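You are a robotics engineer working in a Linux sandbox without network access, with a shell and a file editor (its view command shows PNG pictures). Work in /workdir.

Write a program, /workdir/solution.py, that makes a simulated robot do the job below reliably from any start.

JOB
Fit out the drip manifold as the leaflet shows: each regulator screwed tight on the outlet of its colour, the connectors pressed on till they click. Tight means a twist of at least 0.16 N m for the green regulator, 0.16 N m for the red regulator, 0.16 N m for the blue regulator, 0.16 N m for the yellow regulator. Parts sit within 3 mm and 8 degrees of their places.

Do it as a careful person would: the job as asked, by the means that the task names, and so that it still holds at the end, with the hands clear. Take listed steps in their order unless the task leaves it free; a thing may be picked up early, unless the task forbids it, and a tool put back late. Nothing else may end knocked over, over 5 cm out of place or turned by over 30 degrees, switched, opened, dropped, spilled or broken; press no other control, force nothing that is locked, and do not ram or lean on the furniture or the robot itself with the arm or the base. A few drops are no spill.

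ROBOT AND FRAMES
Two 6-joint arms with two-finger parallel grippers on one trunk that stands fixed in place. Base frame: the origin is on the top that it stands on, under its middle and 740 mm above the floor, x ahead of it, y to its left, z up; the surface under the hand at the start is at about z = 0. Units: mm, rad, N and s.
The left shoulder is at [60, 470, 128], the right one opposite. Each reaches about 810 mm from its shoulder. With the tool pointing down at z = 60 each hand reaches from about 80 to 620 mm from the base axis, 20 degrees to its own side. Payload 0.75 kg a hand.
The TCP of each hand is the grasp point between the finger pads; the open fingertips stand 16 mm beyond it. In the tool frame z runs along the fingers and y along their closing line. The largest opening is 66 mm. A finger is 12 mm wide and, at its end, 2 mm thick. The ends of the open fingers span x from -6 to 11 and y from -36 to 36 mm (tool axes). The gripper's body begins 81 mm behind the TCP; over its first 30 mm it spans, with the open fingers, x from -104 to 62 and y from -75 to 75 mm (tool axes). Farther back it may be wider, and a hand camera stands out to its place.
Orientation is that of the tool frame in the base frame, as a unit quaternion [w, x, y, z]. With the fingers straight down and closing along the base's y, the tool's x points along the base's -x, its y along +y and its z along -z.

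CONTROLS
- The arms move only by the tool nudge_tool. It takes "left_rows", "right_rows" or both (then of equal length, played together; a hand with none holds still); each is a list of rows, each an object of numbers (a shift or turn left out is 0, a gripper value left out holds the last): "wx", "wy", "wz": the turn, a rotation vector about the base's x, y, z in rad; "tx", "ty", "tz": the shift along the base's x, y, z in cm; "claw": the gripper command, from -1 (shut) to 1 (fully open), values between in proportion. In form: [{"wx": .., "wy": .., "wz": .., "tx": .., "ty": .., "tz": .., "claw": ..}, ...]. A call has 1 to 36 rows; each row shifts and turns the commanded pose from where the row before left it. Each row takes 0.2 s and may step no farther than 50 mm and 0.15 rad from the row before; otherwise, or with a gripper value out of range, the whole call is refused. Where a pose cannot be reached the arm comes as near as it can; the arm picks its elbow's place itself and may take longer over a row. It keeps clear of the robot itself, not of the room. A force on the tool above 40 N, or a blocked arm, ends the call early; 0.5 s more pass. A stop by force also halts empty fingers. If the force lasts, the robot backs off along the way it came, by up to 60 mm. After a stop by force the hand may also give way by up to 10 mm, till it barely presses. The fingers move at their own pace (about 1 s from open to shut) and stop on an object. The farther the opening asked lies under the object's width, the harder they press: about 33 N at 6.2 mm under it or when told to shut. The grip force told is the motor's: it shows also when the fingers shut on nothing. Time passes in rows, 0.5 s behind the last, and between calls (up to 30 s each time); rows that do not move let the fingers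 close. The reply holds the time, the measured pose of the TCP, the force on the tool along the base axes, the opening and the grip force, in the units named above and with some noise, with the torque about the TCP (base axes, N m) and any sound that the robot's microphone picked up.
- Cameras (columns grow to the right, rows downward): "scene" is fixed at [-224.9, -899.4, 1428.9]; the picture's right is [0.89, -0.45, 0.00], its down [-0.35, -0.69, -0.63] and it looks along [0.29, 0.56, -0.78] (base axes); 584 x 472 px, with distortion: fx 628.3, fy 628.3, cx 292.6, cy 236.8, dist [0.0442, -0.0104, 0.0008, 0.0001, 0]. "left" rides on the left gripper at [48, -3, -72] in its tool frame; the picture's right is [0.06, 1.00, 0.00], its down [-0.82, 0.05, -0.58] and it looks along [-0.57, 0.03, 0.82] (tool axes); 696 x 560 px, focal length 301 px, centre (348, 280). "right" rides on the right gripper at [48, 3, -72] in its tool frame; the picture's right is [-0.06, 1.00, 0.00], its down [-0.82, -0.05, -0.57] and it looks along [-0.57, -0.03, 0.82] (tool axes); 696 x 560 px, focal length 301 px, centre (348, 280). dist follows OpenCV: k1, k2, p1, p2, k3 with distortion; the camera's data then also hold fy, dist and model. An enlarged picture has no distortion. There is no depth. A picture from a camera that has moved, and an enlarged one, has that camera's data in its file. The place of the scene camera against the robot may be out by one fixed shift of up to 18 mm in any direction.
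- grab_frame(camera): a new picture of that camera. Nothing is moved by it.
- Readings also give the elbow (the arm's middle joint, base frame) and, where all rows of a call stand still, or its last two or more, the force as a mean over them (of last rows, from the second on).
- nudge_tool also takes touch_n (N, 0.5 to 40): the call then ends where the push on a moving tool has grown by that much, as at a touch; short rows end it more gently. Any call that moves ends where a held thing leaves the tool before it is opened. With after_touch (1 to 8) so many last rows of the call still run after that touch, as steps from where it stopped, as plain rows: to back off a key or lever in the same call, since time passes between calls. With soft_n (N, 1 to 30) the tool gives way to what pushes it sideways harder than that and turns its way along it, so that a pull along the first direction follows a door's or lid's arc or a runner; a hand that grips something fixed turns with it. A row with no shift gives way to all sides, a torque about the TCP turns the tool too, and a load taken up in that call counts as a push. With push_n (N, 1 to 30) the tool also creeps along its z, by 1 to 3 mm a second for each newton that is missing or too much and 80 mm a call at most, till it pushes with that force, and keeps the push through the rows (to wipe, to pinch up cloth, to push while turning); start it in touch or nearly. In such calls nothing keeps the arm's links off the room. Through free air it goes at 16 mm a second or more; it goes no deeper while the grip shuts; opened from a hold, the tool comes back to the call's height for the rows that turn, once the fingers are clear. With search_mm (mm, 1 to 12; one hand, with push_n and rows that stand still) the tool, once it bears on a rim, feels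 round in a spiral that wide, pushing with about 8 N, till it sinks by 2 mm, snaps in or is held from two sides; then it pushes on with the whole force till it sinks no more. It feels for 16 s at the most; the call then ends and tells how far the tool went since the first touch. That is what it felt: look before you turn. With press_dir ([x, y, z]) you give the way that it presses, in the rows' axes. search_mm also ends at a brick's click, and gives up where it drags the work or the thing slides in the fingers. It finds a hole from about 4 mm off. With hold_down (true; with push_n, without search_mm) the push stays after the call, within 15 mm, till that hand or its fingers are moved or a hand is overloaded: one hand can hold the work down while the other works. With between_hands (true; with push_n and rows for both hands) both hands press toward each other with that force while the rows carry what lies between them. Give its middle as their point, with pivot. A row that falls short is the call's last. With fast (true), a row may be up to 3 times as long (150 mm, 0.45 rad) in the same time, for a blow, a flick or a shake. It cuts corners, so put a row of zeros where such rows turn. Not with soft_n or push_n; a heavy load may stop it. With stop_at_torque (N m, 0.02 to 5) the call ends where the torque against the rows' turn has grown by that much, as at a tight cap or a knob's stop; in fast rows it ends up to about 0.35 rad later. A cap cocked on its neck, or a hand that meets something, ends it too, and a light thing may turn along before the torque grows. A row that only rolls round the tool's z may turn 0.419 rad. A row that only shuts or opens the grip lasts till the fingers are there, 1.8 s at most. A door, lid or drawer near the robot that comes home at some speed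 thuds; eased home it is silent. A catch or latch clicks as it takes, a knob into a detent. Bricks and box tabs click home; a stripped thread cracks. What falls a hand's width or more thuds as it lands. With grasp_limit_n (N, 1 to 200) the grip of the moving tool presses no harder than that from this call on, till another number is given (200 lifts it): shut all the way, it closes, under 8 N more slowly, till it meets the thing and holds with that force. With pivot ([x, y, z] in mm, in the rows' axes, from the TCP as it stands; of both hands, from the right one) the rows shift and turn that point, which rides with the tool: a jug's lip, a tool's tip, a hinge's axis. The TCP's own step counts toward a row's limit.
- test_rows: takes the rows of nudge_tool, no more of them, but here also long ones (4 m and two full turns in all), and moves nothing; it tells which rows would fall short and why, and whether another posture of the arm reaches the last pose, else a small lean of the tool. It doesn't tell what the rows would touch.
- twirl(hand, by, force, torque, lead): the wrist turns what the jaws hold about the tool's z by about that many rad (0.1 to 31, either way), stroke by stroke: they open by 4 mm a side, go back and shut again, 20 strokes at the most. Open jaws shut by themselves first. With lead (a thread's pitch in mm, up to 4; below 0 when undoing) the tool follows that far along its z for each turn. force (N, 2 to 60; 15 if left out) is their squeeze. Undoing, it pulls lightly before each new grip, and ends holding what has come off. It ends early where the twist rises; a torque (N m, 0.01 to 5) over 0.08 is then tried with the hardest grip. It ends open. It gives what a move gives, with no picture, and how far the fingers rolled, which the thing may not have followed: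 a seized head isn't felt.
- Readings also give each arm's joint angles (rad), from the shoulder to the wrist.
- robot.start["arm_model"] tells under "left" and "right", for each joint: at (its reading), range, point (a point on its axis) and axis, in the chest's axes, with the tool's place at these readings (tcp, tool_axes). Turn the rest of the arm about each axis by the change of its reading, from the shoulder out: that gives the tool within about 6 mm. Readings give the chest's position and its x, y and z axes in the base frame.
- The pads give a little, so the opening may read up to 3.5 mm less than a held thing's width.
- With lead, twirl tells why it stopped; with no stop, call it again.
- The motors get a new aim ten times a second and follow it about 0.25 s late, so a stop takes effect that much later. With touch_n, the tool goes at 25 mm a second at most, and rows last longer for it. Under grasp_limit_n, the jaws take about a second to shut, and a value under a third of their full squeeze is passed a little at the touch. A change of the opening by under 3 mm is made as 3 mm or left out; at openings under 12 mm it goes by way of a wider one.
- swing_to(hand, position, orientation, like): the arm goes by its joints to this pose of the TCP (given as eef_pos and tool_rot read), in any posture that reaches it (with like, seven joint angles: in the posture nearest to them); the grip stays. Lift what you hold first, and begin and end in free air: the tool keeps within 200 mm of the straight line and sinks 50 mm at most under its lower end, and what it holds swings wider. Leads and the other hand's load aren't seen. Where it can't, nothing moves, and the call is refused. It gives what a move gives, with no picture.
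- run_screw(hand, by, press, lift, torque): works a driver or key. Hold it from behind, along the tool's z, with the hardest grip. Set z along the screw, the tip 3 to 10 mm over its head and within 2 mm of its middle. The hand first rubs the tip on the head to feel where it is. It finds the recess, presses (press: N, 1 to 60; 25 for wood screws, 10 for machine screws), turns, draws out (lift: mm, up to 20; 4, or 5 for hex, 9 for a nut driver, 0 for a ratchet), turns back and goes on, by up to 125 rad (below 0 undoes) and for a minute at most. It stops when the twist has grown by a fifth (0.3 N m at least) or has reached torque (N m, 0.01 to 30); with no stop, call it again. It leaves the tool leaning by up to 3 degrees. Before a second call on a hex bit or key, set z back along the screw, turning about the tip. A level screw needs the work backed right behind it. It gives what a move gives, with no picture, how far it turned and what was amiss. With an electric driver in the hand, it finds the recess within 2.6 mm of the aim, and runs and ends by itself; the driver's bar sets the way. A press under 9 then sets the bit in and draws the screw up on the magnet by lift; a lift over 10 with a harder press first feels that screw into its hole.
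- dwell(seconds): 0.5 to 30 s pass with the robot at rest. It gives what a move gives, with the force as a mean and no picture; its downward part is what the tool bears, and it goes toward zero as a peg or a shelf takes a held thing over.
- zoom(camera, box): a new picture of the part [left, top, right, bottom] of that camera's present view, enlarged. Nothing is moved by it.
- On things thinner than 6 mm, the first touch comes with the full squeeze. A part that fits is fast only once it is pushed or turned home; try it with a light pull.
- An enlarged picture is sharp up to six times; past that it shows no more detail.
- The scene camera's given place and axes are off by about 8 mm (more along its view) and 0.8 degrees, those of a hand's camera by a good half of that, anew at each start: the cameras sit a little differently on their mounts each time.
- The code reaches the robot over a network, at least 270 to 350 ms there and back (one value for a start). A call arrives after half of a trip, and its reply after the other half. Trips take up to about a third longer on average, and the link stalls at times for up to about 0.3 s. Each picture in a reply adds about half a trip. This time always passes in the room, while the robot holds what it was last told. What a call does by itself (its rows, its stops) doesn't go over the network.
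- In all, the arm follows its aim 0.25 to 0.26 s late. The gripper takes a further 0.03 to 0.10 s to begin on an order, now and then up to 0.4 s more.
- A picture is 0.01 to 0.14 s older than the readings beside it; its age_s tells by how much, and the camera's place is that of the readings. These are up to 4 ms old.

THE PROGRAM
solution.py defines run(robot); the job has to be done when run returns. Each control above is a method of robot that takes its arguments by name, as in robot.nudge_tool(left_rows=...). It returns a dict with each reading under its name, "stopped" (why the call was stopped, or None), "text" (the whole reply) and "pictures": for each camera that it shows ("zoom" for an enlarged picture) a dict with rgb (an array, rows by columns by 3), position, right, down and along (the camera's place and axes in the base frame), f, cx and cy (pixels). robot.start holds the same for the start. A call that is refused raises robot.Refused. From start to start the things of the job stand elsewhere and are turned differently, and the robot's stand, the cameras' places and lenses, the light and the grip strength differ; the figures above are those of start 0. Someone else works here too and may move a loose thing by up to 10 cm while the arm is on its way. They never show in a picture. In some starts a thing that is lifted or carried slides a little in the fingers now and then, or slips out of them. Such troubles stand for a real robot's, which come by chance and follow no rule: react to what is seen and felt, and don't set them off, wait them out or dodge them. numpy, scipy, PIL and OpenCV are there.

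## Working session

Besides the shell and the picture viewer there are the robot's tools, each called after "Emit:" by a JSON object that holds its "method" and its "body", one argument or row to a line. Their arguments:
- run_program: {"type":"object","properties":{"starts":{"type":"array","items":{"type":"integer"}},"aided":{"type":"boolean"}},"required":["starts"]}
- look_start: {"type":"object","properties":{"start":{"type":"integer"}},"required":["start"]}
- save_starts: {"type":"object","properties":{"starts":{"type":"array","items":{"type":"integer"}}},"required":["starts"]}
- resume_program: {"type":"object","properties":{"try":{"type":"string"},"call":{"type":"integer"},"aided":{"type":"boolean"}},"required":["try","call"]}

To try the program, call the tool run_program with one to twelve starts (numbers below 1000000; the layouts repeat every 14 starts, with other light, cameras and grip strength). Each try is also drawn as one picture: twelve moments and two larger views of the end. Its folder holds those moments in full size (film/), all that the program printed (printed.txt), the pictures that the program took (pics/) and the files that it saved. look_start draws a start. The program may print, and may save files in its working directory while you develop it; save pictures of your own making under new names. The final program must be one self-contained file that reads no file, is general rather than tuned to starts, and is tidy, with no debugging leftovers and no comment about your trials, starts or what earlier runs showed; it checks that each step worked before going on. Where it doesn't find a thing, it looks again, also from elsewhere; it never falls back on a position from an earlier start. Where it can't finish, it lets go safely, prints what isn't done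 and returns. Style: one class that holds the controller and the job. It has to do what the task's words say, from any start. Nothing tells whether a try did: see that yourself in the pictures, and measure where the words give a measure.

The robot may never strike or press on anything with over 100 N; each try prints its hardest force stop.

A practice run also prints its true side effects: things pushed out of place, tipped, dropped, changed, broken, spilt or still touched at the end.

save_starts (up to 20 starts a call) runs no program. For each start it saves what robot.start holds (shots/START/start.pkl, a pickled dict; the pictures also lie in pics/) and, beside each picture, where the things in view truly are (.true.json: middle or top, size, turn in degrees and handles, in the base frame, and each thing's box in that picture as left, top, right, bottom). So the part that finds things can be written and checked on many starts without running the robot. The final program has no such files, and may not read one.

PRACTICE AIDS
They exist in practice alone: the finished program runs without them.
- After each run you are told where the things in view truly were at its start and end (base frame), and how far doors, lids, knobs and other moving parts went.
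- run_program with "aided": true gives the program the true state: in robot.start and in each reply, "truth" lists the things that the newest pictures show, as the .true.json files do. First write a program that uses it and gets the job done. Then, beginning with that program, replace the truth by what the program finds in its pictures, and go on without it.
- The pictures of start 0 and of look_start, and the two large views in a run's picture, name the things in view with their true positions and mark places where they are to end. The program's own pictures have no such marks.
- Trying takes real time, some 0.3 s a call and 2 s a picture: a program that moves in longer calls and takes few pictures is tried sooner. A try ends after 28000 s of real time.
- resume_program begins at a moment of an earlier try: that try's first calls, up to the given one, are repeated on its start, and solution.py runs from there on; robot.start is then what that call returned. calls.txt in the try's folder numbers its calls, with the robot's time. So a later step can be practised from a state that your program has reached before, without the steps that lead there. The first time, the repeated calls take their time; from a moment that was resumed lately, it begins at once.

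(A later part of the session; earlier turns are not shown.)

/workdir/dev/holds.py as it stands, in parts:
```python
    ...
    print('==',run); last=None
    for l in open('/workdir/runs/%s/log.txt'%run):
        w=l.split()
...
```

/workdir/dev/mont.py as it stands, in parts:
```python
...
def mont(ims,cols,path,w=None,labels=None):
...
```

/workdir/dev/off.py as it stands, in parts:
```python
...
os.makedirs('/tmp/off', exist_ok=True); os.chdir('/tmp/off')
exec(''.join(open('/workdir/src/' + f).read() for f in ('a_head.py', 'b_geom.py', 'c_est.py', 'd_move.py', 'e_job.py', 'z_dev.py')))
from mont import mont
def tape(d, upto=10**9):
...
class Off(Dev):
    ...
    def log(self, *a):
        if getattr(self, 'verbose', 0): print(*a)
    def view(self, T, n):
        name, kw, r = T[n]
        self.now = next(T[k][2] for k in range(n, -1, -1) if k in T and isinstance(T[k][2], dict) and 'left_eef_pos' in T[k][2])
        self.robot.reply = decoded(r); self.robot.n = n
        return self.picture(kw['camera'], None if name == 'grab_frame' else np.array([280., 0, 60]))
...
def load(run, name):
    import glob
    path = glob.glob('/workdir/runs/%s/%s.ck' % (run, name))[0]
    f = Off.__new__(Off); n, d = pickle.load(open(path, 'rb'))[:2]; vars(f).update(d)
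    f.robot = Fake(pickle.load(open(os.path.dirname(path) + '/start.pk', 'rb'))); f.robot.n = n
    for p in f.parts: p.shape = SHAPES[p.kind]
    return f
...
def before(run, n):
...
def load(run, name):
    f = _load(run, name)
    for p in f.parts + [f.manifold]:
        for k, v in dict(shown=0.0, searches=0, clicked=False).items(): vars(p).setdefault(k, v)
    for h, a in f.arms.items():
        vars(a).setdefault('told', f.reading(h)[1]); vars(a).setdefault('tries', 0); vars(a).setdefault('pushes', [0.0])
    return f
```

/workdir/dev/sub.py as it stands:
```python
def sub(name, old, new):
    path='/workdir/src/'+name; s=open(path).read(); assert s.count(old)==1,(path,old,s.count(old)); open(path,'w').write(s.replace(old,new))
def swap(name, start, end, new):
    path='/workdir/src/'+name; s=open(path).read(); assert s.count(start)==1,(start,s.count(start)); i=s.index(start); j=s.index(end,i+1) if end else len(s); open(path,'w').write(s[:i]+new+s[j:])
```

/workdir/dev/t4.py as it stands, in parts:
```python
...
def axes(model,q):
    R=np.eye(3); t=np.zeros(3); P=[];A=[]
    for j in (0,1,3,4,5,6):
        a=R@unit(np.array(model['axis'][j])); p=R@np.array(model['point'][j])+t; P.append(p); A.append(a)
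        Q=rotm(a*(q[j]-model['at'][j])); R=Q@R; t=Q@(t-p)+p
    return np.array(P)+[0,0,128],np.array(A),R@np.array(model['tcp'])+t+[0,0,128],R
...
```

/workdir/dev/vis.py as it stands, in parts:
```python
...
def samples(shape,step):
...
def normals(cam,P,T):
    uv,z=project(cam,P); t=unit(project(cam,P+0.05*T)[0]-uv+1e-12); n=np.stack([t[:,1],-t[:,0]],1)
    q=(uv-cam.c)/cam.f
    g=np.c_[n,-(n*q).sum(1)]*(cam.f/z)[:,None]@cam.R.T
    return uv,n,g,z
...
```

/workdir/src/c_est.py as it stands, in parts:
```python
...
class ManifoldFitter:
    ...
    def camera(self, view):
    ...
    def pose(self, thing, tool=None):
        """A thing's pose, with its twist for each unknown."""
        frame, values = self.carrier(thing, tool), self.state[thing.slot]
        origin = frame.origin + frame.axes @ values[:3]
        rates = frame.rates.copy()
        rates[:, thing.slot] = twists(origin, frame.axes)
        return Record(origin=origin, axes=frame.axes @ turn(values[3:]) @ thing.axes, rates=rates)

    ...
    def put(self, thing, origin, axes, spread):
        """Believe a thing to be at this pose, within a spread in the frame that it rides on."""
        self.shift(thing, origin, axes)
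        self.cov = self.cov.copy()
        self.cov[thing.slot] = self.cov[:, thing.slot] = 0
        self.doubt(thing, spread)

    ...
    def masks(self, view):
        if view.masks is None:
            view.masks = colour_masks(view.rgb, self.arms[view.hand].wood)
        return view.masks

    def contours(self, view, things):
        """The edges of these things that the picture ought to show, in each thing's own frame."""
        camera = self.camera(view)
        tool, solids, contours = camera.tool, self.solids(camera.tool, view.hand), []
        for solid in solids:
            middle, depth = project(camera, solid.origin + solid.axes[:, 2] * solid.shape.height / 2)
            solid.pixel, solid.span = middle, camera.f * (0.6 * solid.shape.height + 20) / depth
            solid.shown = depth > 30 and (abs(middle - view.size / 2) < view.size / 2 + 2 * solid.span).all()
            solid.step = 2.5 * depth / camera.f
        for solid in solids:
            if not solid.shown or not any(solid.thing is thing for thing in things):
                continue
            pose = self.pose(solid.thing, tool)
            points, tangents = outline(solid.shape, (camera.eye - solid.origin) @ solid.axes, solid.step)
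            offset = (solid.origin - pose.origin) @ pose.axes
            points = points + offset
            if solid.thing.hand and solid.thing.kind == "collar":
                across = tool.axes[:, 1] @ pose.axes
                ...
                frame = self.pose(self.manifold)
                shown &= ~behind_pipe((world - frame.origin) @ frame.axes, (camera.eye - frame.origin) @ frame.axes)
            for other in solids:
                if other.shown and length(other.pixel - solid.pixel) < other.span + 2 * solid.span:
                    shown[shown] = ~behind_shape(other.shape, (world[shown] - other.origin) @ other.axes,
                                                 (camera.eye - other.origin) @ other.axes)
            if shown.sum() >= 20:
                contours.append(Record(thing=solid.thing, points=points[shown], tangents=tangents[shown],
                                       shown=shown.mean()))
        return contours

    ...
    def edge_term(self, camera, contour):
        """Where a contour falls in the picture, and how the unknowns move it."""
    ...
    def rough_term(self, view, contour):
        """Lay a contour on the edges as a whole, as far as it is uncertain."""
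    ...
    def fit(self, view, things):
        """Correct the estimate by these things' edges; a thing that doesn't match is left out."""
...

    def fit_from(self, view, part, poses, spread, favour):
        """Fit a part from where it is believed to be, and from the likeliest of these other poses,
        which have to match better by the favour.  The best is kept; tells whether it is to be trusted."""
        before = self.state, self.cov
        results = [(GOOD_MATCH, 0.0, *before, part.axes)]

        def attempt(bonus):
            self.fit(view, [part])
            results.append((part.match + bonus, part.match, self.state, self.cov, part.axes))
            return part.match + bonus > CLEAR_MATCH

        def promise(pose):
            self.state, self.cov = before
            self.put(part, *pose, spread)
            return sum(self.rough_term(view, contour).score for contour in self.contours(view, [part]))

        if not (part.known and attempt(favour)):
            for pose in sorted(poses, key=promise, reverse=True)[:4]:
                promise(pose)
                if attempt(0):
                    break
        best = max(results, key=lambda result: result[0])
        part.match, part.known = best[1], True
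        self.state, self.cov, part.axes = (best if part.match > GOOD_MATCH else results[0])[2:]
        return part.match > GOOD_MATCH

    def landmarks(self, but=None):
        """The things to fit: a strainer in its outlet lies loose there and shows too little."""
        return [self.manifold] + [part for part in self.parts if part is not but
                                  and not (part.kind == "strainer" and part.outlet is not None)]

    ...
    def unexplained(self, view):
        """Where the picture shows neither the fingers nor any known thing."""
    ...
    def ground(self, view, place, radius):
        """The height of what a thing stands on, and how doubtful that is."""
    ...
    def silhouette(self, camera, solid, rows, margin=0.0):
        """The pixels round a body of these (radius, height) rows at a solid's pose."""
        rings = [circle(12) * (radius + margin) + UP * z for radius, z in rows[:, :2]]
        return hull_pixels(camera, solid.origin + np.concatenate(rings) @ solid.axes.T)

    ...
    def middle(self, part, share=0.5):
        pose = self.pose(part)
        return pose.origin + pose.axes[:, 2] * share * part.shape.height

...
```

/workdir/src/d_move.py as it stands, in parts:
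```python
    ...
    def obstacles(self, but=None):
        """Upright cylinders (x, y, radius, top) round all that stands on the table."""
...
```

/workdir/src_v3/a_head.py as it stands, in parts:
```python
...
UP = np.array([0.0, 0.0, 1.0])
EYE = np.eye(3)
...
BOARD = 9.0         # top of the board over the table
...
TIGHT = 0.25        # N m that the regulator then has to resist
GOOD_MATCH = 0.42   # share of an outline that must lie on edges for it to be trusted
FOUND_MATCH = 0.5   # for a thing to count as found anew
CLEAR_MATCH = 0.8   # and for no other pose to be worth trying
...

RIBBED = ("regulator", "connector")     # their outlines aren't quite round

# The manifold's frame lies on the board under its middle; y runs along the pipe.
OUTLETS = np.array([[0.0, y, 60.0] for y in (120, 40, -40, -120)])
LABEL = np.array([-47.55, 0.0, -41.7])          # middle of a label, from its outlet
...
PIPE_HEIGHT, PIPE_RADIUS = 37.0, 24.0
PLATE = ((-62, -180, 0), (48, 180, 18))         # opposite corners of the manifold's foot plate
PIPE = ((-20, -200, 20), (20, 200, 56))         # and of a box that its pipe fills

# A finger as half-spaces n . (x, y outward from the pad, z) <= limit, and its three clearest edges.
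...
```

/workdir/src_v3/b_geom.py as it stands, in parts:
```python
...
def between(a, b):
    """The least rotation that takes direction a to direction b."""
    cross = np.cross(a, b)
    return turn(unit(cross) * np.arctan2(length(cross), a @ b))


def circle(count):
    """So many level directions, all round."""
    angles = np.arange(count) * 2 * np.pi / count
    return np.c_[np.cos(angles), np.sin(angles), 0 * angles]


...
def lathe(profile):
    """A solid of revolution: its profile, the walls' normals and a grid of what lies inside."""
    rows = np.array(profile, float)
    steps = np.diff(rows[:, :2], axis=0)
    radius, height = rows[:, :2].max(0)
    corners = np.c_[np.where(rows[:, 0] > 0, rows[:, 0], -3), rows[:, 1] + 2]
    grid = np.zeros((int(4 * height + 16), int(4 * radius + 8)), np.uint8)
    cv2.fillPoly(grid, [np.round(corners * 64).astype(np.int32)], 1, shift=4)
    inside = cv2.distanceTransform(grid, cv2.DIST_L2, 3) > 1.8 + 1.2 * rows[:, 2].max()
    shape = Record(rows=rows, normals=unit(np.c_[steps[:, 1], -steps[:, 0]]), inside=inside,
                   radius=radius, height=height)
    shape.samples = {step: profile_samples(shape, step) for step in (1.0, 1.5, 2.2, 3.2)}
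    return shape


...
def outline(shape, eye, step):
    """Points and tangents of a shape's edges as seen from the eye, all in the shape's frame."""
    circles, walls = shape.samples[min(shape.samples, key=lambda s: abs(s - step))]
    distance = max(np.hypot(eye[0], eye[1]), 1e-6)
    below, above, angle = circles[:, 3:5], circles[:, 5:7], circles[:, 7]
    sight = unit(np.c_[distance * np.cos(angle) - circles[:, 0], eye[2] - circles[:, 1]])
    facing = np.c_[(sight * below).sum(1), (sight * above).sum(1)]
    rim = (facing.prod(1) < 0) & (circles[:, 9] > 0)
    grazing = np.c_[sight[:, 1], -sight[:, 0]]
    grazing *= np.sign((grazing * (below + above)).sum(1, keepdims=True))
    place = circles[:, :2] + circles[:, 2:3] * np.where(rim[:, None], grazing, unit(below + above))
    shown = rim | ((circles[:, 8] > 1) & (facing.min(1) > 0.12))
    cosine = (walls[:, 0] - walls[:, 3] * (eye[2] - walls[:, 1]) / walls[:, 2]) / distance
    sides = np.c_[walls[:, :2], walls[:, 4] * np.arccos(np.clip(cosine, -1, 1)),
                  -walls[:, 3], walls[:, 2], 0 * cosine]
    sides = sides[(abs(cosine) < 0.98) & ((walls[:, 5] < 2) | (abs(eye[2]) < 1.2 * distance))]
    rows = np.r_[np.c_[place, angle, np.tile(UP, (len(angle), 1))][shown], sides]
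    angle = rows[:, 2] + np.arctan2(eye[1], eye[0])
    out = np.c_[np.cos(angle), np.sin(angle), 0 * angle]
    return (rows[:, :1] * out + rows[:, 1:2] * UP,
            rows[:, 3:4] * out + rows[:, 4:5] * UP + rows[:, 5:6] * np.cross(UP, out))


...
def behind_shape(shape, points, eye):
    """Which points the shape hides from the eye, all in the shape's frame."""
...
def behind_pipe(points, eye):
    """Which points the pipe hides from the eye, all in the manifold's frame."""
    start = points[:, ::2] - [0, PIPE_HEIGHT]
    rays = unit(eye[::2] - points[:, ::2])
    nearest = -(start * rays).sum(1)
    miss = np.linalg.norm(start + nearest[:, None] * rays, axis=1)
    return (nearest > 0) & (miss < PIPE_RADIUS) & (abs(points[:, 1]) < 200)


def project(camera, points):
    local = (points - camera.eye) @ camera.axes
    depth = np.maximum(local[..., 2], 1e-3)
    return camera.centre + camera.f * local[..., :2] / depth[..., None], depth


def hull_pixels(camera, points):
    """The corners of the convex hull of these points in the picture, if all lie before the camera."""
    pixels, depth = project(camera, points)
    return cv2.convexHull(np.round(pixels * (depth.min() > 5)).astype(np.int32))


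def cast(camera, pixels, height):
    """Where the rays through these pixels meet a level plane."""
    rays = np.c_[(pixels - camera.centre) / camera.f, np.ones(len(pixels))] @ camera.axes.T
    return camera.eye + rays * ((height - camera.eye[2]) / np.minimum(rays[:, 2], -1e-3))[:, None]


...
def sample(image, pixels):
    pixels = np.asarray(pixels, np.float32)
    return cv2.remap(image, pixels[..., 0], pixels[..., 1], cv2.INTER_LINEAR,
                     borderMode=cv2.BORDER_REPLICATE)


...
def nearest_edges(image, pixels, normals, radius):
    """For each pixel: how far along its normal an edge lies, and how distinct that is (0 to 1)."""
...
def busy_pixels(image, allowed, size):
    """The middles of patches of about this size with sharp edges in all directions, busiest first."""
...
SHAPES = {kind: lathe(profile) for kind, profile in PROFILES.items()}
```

View /workdir/pics/a.png

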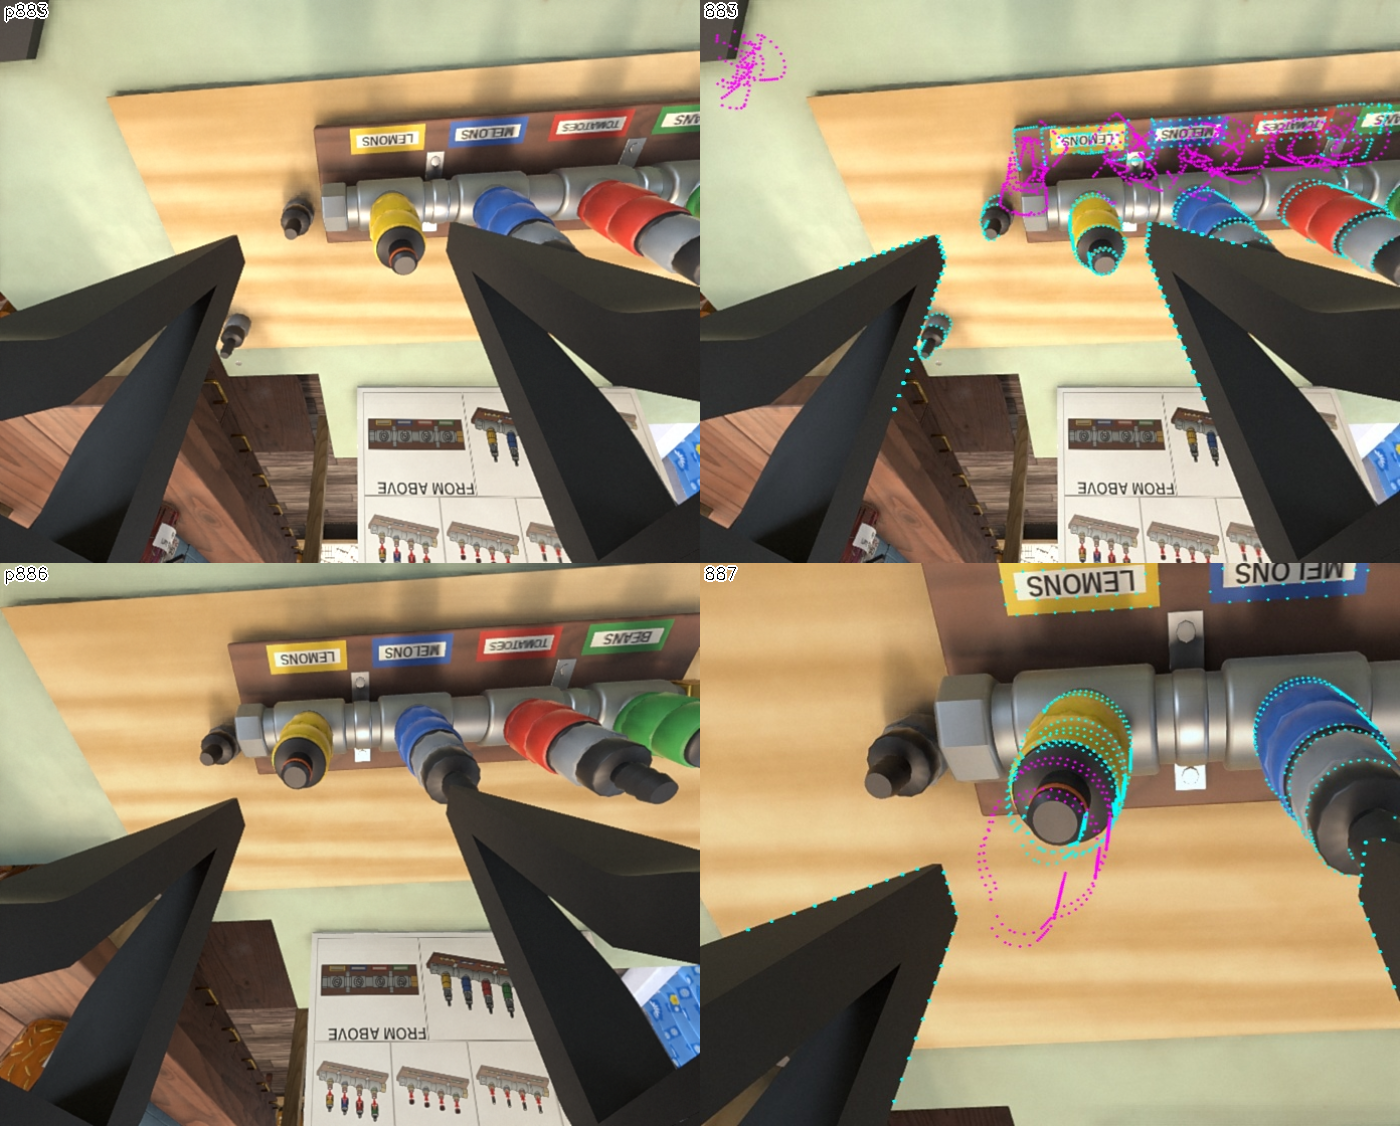

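```bash
cd /workdir; python3 - <<'E'
import json,glob
seen=set()
for g in sorted(glob.glob('shots/*/pics/*.true.json')):
    for t in json.load(open(g))['things']:
        if t['name'] not in seen: seen.add(t['name']); print(g,t)
E
cat > /tmp/t.py <<'E'
exec(open('/workdir/dev/off.py').read())
run='013_start17'; T=tape(run,60); f=before(run,70)
ims=[]
for n in [k for k in T if T[k][0]=='grab_frame'][:6]:
    v=f.view(T,n); f.fit(v,[f.manifold]); cam=f.camera(v); M=f.pose(f.manifold); im=cv2.resize(v.rgb,None,fx=2,fy=2,interpolation=cv2.INTER_CUBIC)
    for (low,high),c in ((PIPE,(0,255,255)),(PLATE,(255,0,255))):
        box=np.array(np.meshgrid(*zip(low,high))).reshape(3,-1).T
        px=project(cam,M.origin+box@M.axes.T)[0]*2+0.5
        for i in range(8):
            for j in range(i):
                if (box[i]!=box[j]).sum()==1: cv2.line(im,tuple(px[i].astype(int)),tuple(px[j].astype(int)),c,1,cv2.LINE_AA)
    ims.append(im[:700])
mont([ims[i] for i in (0,1,3,4)],2,'/workdir/pics/a.png',900,[0,1,3,4])
E
python3 /tmp/t.py
```

```text
shots/0/pics/000_left.true.json {'name': 'gauze strainer', 'centre': [230.0, 265.0, 25.0], 'size': [16.0, 16.0, 32.0], 'yaw': -90.0, 'tilt': 0, 'foot_top_z': [9.0, 41.0], 'box': [488, 0, 522, 12]}
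shots/0/pics/000_left.true.json {'name': 'sealing collar', 'centre': [230.0, -220.0, 15.0], 'size': [25.0, 25.0, 12.0], 'yaw': -90.0, 'tilt': 0, 'foot_top_z': [9.0, 21.0]}
shots/0/pics/000_left.true.json {'name': 'green regulator', 'centre': [370.0, 340.0, 44.0], 'size': [37.0, 37.0, 69.0], 'yaw': -90.0, 'tilt': 0, 'foot_top_z': [9.0, 78.0], 'box': [495, 156, 553, 201]}
shots/0/pics/000_left.true.json {'name': 'red regulator', 'centre': [230.0, 340.0, 44.0], 'size': [37.0, 37.0, 69.0], 'yaw': -90.0, 'tilt': 0, 'foot_top_z': [9.0, 78.0], 'box': [556, 0, 651, 38]}
shots/0/pics/000_left.true.json {'name': 'blue regulator', 'centre': [440.0, 340.0, 44.0], 'size': [37.0, 37.0, 69.0], 'yaw': -90.0, 'tilt': 0, 'foot_top_z': [9.0, 78.0], 'box': [475, 214, 520, 245]}
shots/0/pics/000_left.true.json {'name': 'yellow regulator', 'centre': [300.0, 340.0, 44.0], 'size': [37.0, 37.0, 69.0], 'yaw': -90.0, 'tilt': 0, 'foot_top_z': [9.0, 78.0], 'box': [522, 81, 594, 130]}
shots/0/pics/000_left.true.json {'name': 'hose connector', 'centre': [230.0, -285.0, 38.0], 'size': [30.0, 30.0, 57.0], 'yaw': -90.0, 'tilt': 0, 'foot_top_z': [9.0, 66.0]}
shots/10/pics/000_left.true.json {'name': 'drip manifold', 'centre': [273.0, -30.0, 50.0], 'size': [360.0, 105.0, 82.0], 'yaw': -90.0, 'tilt': 0, 'foot_top_z': [9.0, 91.0], 'box': [48, 46, 452, 193]}
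```

View /workdir/pics/a.png

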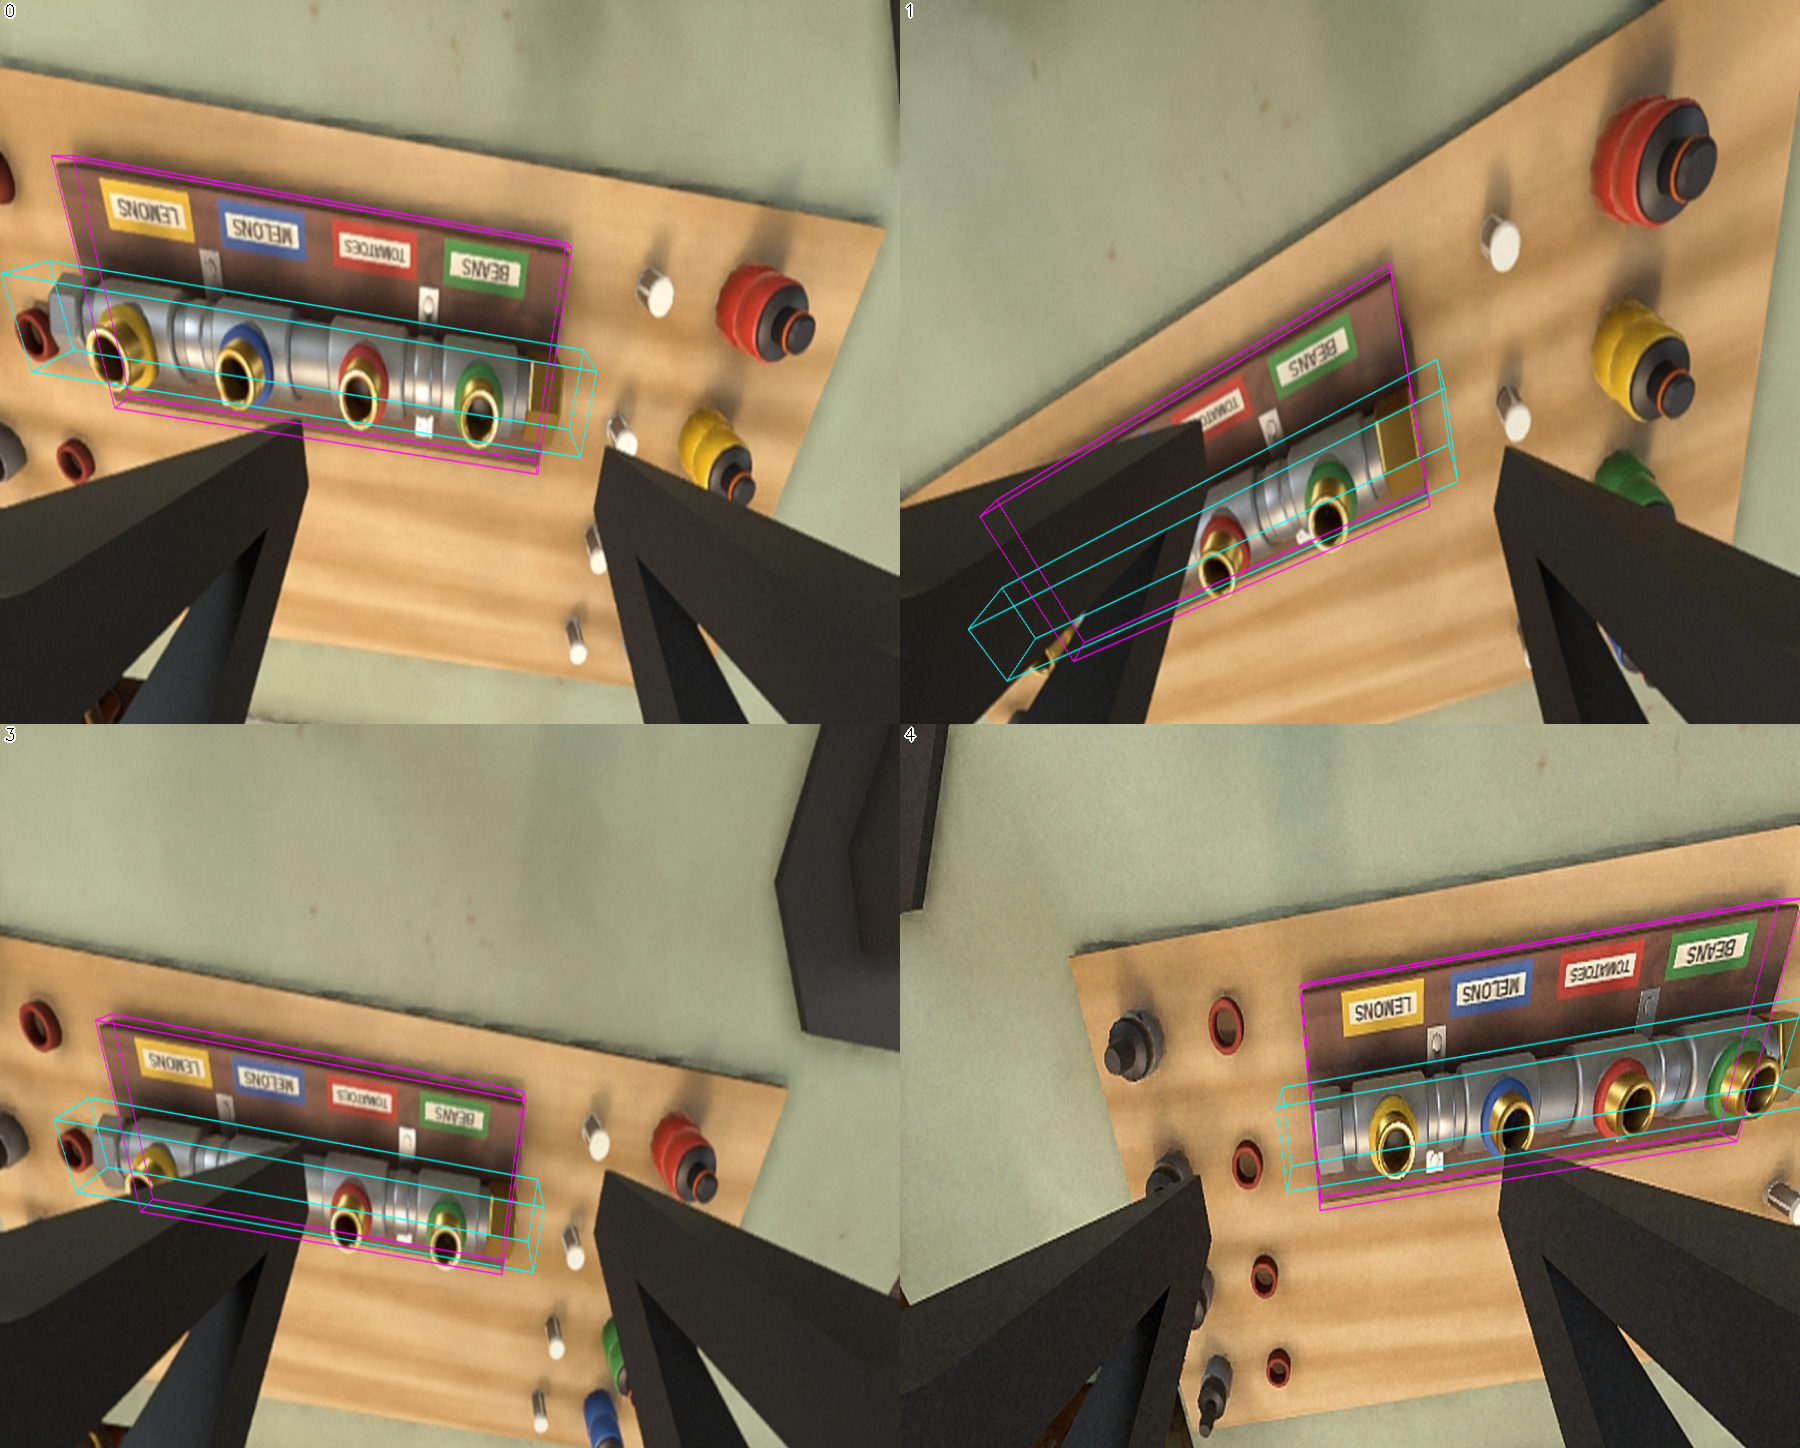

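```bash
cd /workdir; cat > /tmp/e6.py <<'E'
from sub import sub, swap
sub('a_head.py', '''PLATE = ((-62, -180, 0), (48, 180, 18))         # opposite corners of the manifold's foot plate
PIPE = ((-20, -200, 20), (20, 200, 56))         # and of a box that its pipe fills
''', '''PLATE = ((-60, -180, 0), (45, 180, 18))         # opposite corners of the manifold's foot plate
PIPE = ((-20, -176, 20), (20, 176, 56))         # and of a box that its pipe fills
''')
sub('a_head.py', '''RIBBED = ("regulator", "connector")     # their outlines aren't quite round
''', '''RIBBED = ("regulator", "connector")     # their outlines aren't quite round
STEPS = (1.0, 1.5, 2.2, 3.2)            # at which an outline may be sampled
''')
sub('b_geom.py', '(abs(points[:, 1]) < 200)', '(abs(points[:, 1]) < PIPE[1][1] + 10)')
sub('b_geom.py', 'for step in (1.0, 1.5, 2.2, 3.2)}', 'for step in STEPS}')
sub('b_geom.py', 'shape.samples[min(shape.samples, key=lambda s: abs(s - step))]', 'shape.samples[step]')
sub('c_est.py', '''            solid.step = 2.5 * depth / camera.f
''', '''            solid.step = STEPS[abs(np.array(STEPS) - 2.5 * depth / camera.f).argmin()]
''')
sub('c_est.py', '''                                       shown=shown.mean()))''', '''                                       shown=shown.mean(), extent=shown.sum() * solid.step))''')
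swap('c_est.py', '    def fit_from(', '    def landmarks(', '''    def fit_from(self, view, part, poses, spread, favour):
        """Fit a part from where it is believed to be, and from the likeliest of these other poses,
        which have to match better by the favour.  The fit that explains most of the picture is kept;
        tells whether it is to be trusted."""
        before = self.state, self.cov
        results = [(0.0, 0.0, *before, part.axes)]

        def attempt(bonus):
            extent = sum(contour.extent for contour in self.fit(view, [part]) if contour.thing)
            if part.match > GOOD_MATCH:
                results.append((extent * (part.match + bonus - CHANCE_MATCH), part.match,
                                self.state, self.cov, part.axes))
            return part.match + bonus > CLEAR_MATCH

        def promise(pose):
            self.state, self.cov = before
            self.put(part, *pose, spread)
            return sum(self.rough_term(view, contour).score for contour in self.contours(view, [part]))

        if not (part.known and attempt(favour)):
            for pose in sorted(poses, key=promise, reverse=True)[:4]:
                promise(pose)
                if attempt(0):
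                    break
        _, part.match, self.state, self.cov, part.axes = max(results, key=lambda result: result[0])
        part.known = True
        return part.match > GOOD_MATCH

''')
sub('a_head.py', '''GOOD_MATCH = 0.42   # share of an outline that must lie on edges for it to be trusted
''', '''CHANCE_MATCH = 0.3  # share of an outline that may lie on edges by chance
GOOD_MATCH = 0.42   # that must do so for it to be trusted
''')
E
PYTHONPATH=dev python3 /tmp/e6.py; cat > /tmp/t.py <<'E'
exec(open('/workdir/dev/off.py').read())
# phantom statistics on the manifold
def has_room(self, part):
    radius=min(part.shape.radius, part.shape.height/2)
    pts=np.linspace(self.middle(part,radius/part.shape.height), self.middle(part,1-radius/part.shape.height),4)
    c=self.obstacles(part)
    aside=np.linalg.norm(pts[:,None,:2]-c[:,:2],axis=2)-c[:,2]
    return np.maximum(aside,pts[:,2:]-c[:,3]).min()/radius
def through(self, view, part):
    cam=self.camera(view); pose=self.pose(part); part.known=False; hits=[]
    for c in self.contours(view,self.landmarks(but=part)):
        P=self.pose(c.thing); w=P.origin+c.points@P.axes.T
        hid=behind_shape(part.shape,(w-pose.origin)@pose.axes,(cam.eye-pose.origin)@pose.axes)
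        if hid.any():
            t=self.edge_term(cam,c); o,d=nearest_edges(view.image,t.pixels[hid],t.normals[hid],2.5/np.sqrt(view.scale))
            hits+=list(d*(abs(o)<0.5+0.2*t.per_mm))
    part.known=True
    return len(hits), np.mean(hits) if hits else 0
def share(self,view,part):
    m=np.zeros(view.size[::-1],np.uint8); cv2.fillConvexPoly(m,self.silhouette(self.camera(view),self.pose(part),part.shape.rows),1)
    return self.masks(view)[part.colour][m>0].mean()
import re
for s in map(int,sys.argv[1:]):
    run='013_start%d'%s
    L=open('/workdir/runs/%s/log.txt'%run).read().split('\n')
    res=[int(l[1:].split()[0]) for l in L if 'RESULT' in l]
    T=tape(run)
    wide=[n for n in T if T[n][0]=='grab_frame' and n>100]
    for n in res[1::3]+wide[2::6]:
        f=before(run,n)
        for a in f.arms.values(): a.held=None
        for p in f.parts: p.hand=None; p.shape=SHAPES[p.kind]
        v=f.view(T,n); f.fit(v,f.landmarks())
        if f.manifold.match<0.6: continue
        cam=f.camera(v); M=f.pose(f.manifold)
        free=np.zeros(v.size[::-1],np.float32)
        box=np.array(np.meshgrid(*zip(*PLATE))).reshape(3,-1).T
        cv2.fillConvexPoly(free,hull_pixels(cam,M.origin+box@M.axes.T),1)
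        free[int(.62*v.size[1]):]=0
        lab=LABEL.copy(); LABEL[2]=-1000; free*=f.unexplained(v); LABEL[:]=lab
        per_mm=cam.f/cam.eye[2]; st=f.state,f.cov
        for pixel in busy_pixels(v.image,free,27*per_mm)[:8]:
            window = pixel + per_mm * np.mgrid[-20:21, -20:21].T
            for part in [f.parts[i] for i in (0,4,8,9,10,11,12)]:
                if sample(f.masks(v)[part.colour]*free,window).sum()<25: continue
                keep=dict(vars(part)); part.outlet=None; f.state,f.cov=st
                height,radius=part.shape.height,part.shape.radius
                floor,doubt=f.ground(v,cast(cam,pixel[None],BOARD+radius)[0],radius+14)
                foot = cast(cam, pixel[None], floor + 0.6 * height)[0] - 0.6 * height * UP
                centre = cast(cam, pixel[None], floor + radius)[0]
                lying = [(centre - 0.6 * height * way, between(UP, way)) for way in circle(16)]
                f.put(part, foot, EYE, [7, 7, doubt, 0.001, 0.001, 0.001])
                f.fit_from(v, part, lying, [7, 7, 1 + doubt, 0.015, 0.015, 0.2], 0.2)
                if part.match>0.48:
                    P=f.pose(part)
                    print(s,n,T[n][0][0],part.kind[:3],part.colour,'m %.2f room %.2f'%(part.match,has_room(f,part)),'thru %d %.2f'%through(f,v,part),'col %.2f'%share(f,v,part),(P.origin-M.origin)@M.axes,P.axes[:,2])
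                vars(part).update(keep); f.state,f.cov=st
E
(python3 /tmp/t.py 17 19 > /tmp/o1 2>&1 &  python3 /tmp/t.py 21 22 > /tmp/o2 2>&1; wait); cat /tmp/o1 /tmp/o2 | wc -l; cat /tmp/o1 /tmp/o2 | awk '$9>0.3' | sed -e 's/  */ /g' | sort -k7,7nr | head -70
```

```text
115
19 143 z col red m 0.99 room 2.13 thru 0 0.00 col 0.00 [-42.69 49.85 32.13] [-1. 0.01 0.01]
21 280 z col red m 0.95 room 1.71 thru 0 0.00 col 0.93 [-37.67 24.81 29.46] [-1. 0. 0.02]
22 310 z col red m 0.92 room 0.96 thru 0 0.00 col 0.03 [-55.25 47.11 24.77] [1. 0. 0.03]
21 874 z col red m 0.91 room 1.79 thru 5 1.00 col 0.64 [-37.65 20.4 29.98] [-1. -0. 0.02]
22 895 z col red m 0.90 room 2.00 thru 4 1.00 col 0.71 [-50.71 20.19 31.19] [1. 0. 0.04]
19 143 z col red m 0.89 room 1.60 thru 6 1.00 col 0.46 [-38.14 28.2 28.98] [-1. 0.01 -0.01]
17 108 z col red m 0.88 room 1.73 thru 5 1.00 col 0.64 [-50.06 55.35 29.71] [ 1. -0.02 -0. ]
19 848 z con dark m 0.88 room 1.09 thru 0 0.00 col 0.33 [-99.37 -35.64 35.02] [1. 0.1 0. ]
22 196 z col red m 0.88 room 2.00 thru 2 1.00 col 0.84 [-39.04 19.11 31.76] [-1. -0.01 -0.06]
22 196 z con dark m 0.88 room 0.64 thru 0 0.00 col 0.22 [-99.92 -35.6 28.35] [1. 0.01 0. ]
17 862 z col red m 0.85 room 3.24 thru 7 1.00 col 0.34 [-37.88 49.48 48.14] [-1. 0.02 0. ]
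17 862 z col red m 0.85 room 3.24 thru 7 1.00 col 0.34 [-37.88 49.52 48.09] [-1. 0.02 0. ]
17 862 z con dark m 0.83 room 0.88 thru 0 0.00 col 0.34 [-99.27 -37.62 32.02] [ 0.99 0.12 -0. ]
22 310 z con dark m 0.83 room 1.06 thru 0 0.00 col 0.28 [-100.03 51.41 34.45] [1. 0. 0.01]
19 848 z col red m 0.82 room 3.27 thru 7 1.00 col 0.34 [-38.05 48.82 48.35] [-1. 0.01 -0. ]
19 848 z col red m 0.82 room 4.00 thru 6 1.00 col 0.35 [-42.56 49.59 43.89] [-1. 0.01 0.01]
21 874 z con dark m 0.82 room 0.90 thru 0 0.00 col 0.29 [-99. -21.86 32.46] [ 1. 0.01 -0.01]
17 230 z con dark m 0.81 room 0.52 thru 1 1.00 col 0.32 [-72.45 -78.46 27.54] [ 1. -0.01 -0. ]
21 155 z str white m 0.81 room 0.69 thru 2 1.00 col 0.18 [ -70.02 -112.19 24.8 ] [ 1. 0. -0.01]
17 927 g con dark m 0.80 room 1.29 thru 10 1.00 col 0.77 [-64.29 -72.3 37.9 ] [0.02 1. 0. ]
22 424 z con dark m 0.79 room 0.76 thru 0 0.00 col 0.28 [ -99.86 -125.51 30.42] [ 0.99 -0.14 -0.01]
22 310 z con dark m 0.76 room 1.39 thru 6 1.00 col 0.04 [-95.91 -10.81 39.22] [ 1. -0. 0.01]
19 266 z str white m 0.74 room 0.58 thru 1 1.00 col 0.46 [-50.12 -94.21 23.58] [-0.01 -1. 0. ]
21 874 z con dark m 0.73 room 1.90 thru 5 1.00 col 0.04 [-93.81 -90.29 49.47] [1. 0.02 0. ]
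17 108 z con dark m 0.72 room 0.53 thru 4 1.00 col 0.29 [-73.01 76.17 30.51] [ 1. -0. -0.]
21 155 z con dark m 0.72 room 0.78 thru 9 1.00 col 0.35 [ -21.47 -108.32 30.21] [-1. -0.02 0.02]
17 379 z con dark m 0.70 room 0.95 thru 1 1.00 col 0.00 [-94.44 141.19 32.98] [ 1. -0.02 0. ]
22 424 z con dark m 0.69 room 0.54 thru 2 1.00 col 0.28 [-72.93 -82.44 29.77] [ 1. 0. -0.]
19 266 z con dark m 0.68 room 0.87 thru 14 1.00 col 0.34 [ -21.6 -103.96 31.83] [-1. 0. 0.01]
22 310 z con dark m 0.67 room 0.67 thru 4 1.00 col 0.32 [-75.14 76.55 34.16] [1. 0.01 0. ]
17 862 z str white m 0.66 room 1.86 thru 2 1.00 col 0.13 [-49.63 -7.61 33.77] [-0.04 -1. 0.01]
19 411 z reg green m 0.66 room 0.66 thru 1 1.00 col 0.21 [-60.66 96.99 31.03] [ 0.04 1. -0. ]
17 108 z reg red m 0.65 room 0.85 thru 2 1.00 col 0.22 [-60.05 16.91 34.53] [0.05 1. 0. ]
22 196 z str white m 0.65 room 0.70 thru 5 1.00 col 0.28 [ -70.93 -110.68 24.46] [ 1. -0.01 0.01]
22 895 z str white m 0.65 room 0.98 thru 4 1.00 col 0.09 [ -70.67 -117.04 26.73] [ 1. -0. 0.01]
17 862 z con dark m 0.63 room 1.02 thru 9 1.00 col 0.06 [-94.43 93.63 33.96] [ 1. -0.02 -0. ]
21 874 z reg blue m 0.63 room 0.78 thru 0 0.00 col 0.06 [-76.83 -90.11 33.04] [0.36 0.93 0.01]
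22 310 z reg red m 0.62 room 0.46 thru 3 1.00 col 0.11 [-61.01 17.21 27.8 ] [ 0.02 1. -0.01]
17 862 z con dark m 0.61 room 0.69 thru 7 1.00 col 0.17 [-75.48 76.05 42.56] [ 1. -0.02 -0.01]
17 862 z str white m 0.61 room 1.15 thru 1 1.00 col 0.14 [-49.86 -26.41 28.35] [-0.04 -1. -0.01]
21 280 z con dark m 0.61 room 1.04 thru 0 0.00 col 0.13 [-56.79 -25.77 19.57] [ 0. -0. 1.]
21 874 z con dark m 0.61 room 1.10 thru 5 1.00 col 0.28 [-54.5 -37.97 20.5 ] [-0. 0. 1.]
17 862 z col red m 0.60 room 1.46 thru 0 0.00 col 0.03 [-37.92 59.24 29.42] [ 1. -0.02 -0. ]
19 143 z col red m 0.60 room 1.37 thru 0 0.00 col 0.00 [-38.26 95.41 33.35] [ 1. -0.01 0.01]
22 310 z col red m 0.60 room 1.49 thru 0 0.00 col 0.00 [-38.84 96.38 32.7 ] [1. 0. 0.05]
22 895 z con dark m 0.60 room 0.81 thru 2 1.00 col 0.34 [-57.06 -36.24 16.24] [0. 0. 1.]
21 280 z reg blue m 0.59 room 0.57 thru 11 1.00 col 0.17 [-21.39 -39.72 29.75] [-1. 0.07 -0.01]
19 917 g col red m 0.58 room 0.51 thru 0 0.00 col 0.00 [-54.39 -23.29 22.25] [-1. -0.01 -0.01]
19 848 z con dark m 0.57 room 0.48 thru 22 1.00 col 0.08 [-76.73 101.78 27.35] [ 1. -0.01 -0.03]
22 196 z con dark m 0.57 room 1.02 thru 16 1.00 col 0.08 [ -23.45 -102.32 40.4 ] [-1. 0.01 -0.02]
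19 848 z con dark m 0.56 room 0.97 thru 9 1.00 col 0.06 [-61.31 48.72 18.58] [ 0. -0. 1.]
19 848 z str white m 0.56 room 2.54 thru 12 1.00 col 0.07 [-45.19 -39.76 39.25] [-0. 1. 0.01]
21 874 z con dark m 0.56 room 0.90 thru 16 1.00 col 0.46 [-21.23 39.75 41.49] [-1. -0. -0.01]
22 310 z str white m 0.56 room 0.86 thru 2 1.00 col 0.45 [-52.51 -40.65 25.77] [ 0.41 -0.91 0.01]
22 895 z reg red m 0.56 room 1.17 thru 7 1.00 col 0.59 [-56.82 51.58 40.88] [ 0.03 -1. -0.01]
22 895 z reg red m 0.56 room 1.19 thru 5 1.00 col 0.75 [-56.82 7.62 40.51] [0.02 1. 0.01]
21 155 z reg yellow m 0.55 room 0.99 thru 5 1.00 col 0.50 [ -55.59 -101.58 18.78] [-0. -0. 1.]
17 108 z con dark m 0.54 room 0.62 thru 15 1.00 col 0.29 [-17.16 98.79 32.06] [-1. 0.02 0. ]
21 874 z reg red m 0.54 room 0.51 thru 11 1.00 col 0.19 [-83.52 52.78 48.01] [ 1. -0. -0.]
19 677 z con dark m 0.53 room 0.35 thru 13 1.00 col 0.13 [ -51.79 -169.77 24.07] [0.06 1. 0. ]
19 143 z reg red m 0.52 room 1.17 thru 18 1.00 col 0.45 [-55.93 62.51 40.31] [ 0.01 -1. 0. ]
19 848 z con dark m 0.51 room 0.83 thru 7 1.00 col 0.13 [-77.78 74.79 30.94] [1. 0.06 0.01]
19 917 g reg blue m 0.51 room 0.66 thru 18 1.00 col 0.06 [-57.54 13.8 31.38] [-0.04 -1. -0.01]
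19 917 g reg red m 0.51 room 0.66 thru 18 1.00 col 0.05 [-57.54 13.8 31.38] [-0.04 -1. -0.01]
21 667 z col red m 0.51 room 2.28 thru 14 1.00 col 0.32 [-47.27 58.39 33.72] [ 1. 0.02 -0.1 ]
21 874 z reg blue m 0.51 room 0.50 thru 18 1.00 col 0.21 [-83.45 -29.46 45.68] [1. 0. 0.01]
21 874 z reg red m 0.51 room 1.22 thru 16 1.00 col 0.48 [-55.27 51.41 41.89] [ 0.03 -1. -0.01]
22 895 z con dark m 0.51 room 0.65 thru 3 1.00 col 0.11 [ -56.75 -107.5 13.83] [0. 0. 1.]
17 862 z reg blue m 0.50 room 1.08 thru 18 1.00 col 0.41 [-55.81 -8.56 38.62] [ 0.01 -1. 0.01]
19 176 g str white m 0.50 room 0.86 thru 14 1.00 col 0.08 [-57.65 21.99 25.86] [-0.01 -1. 0. ]
```

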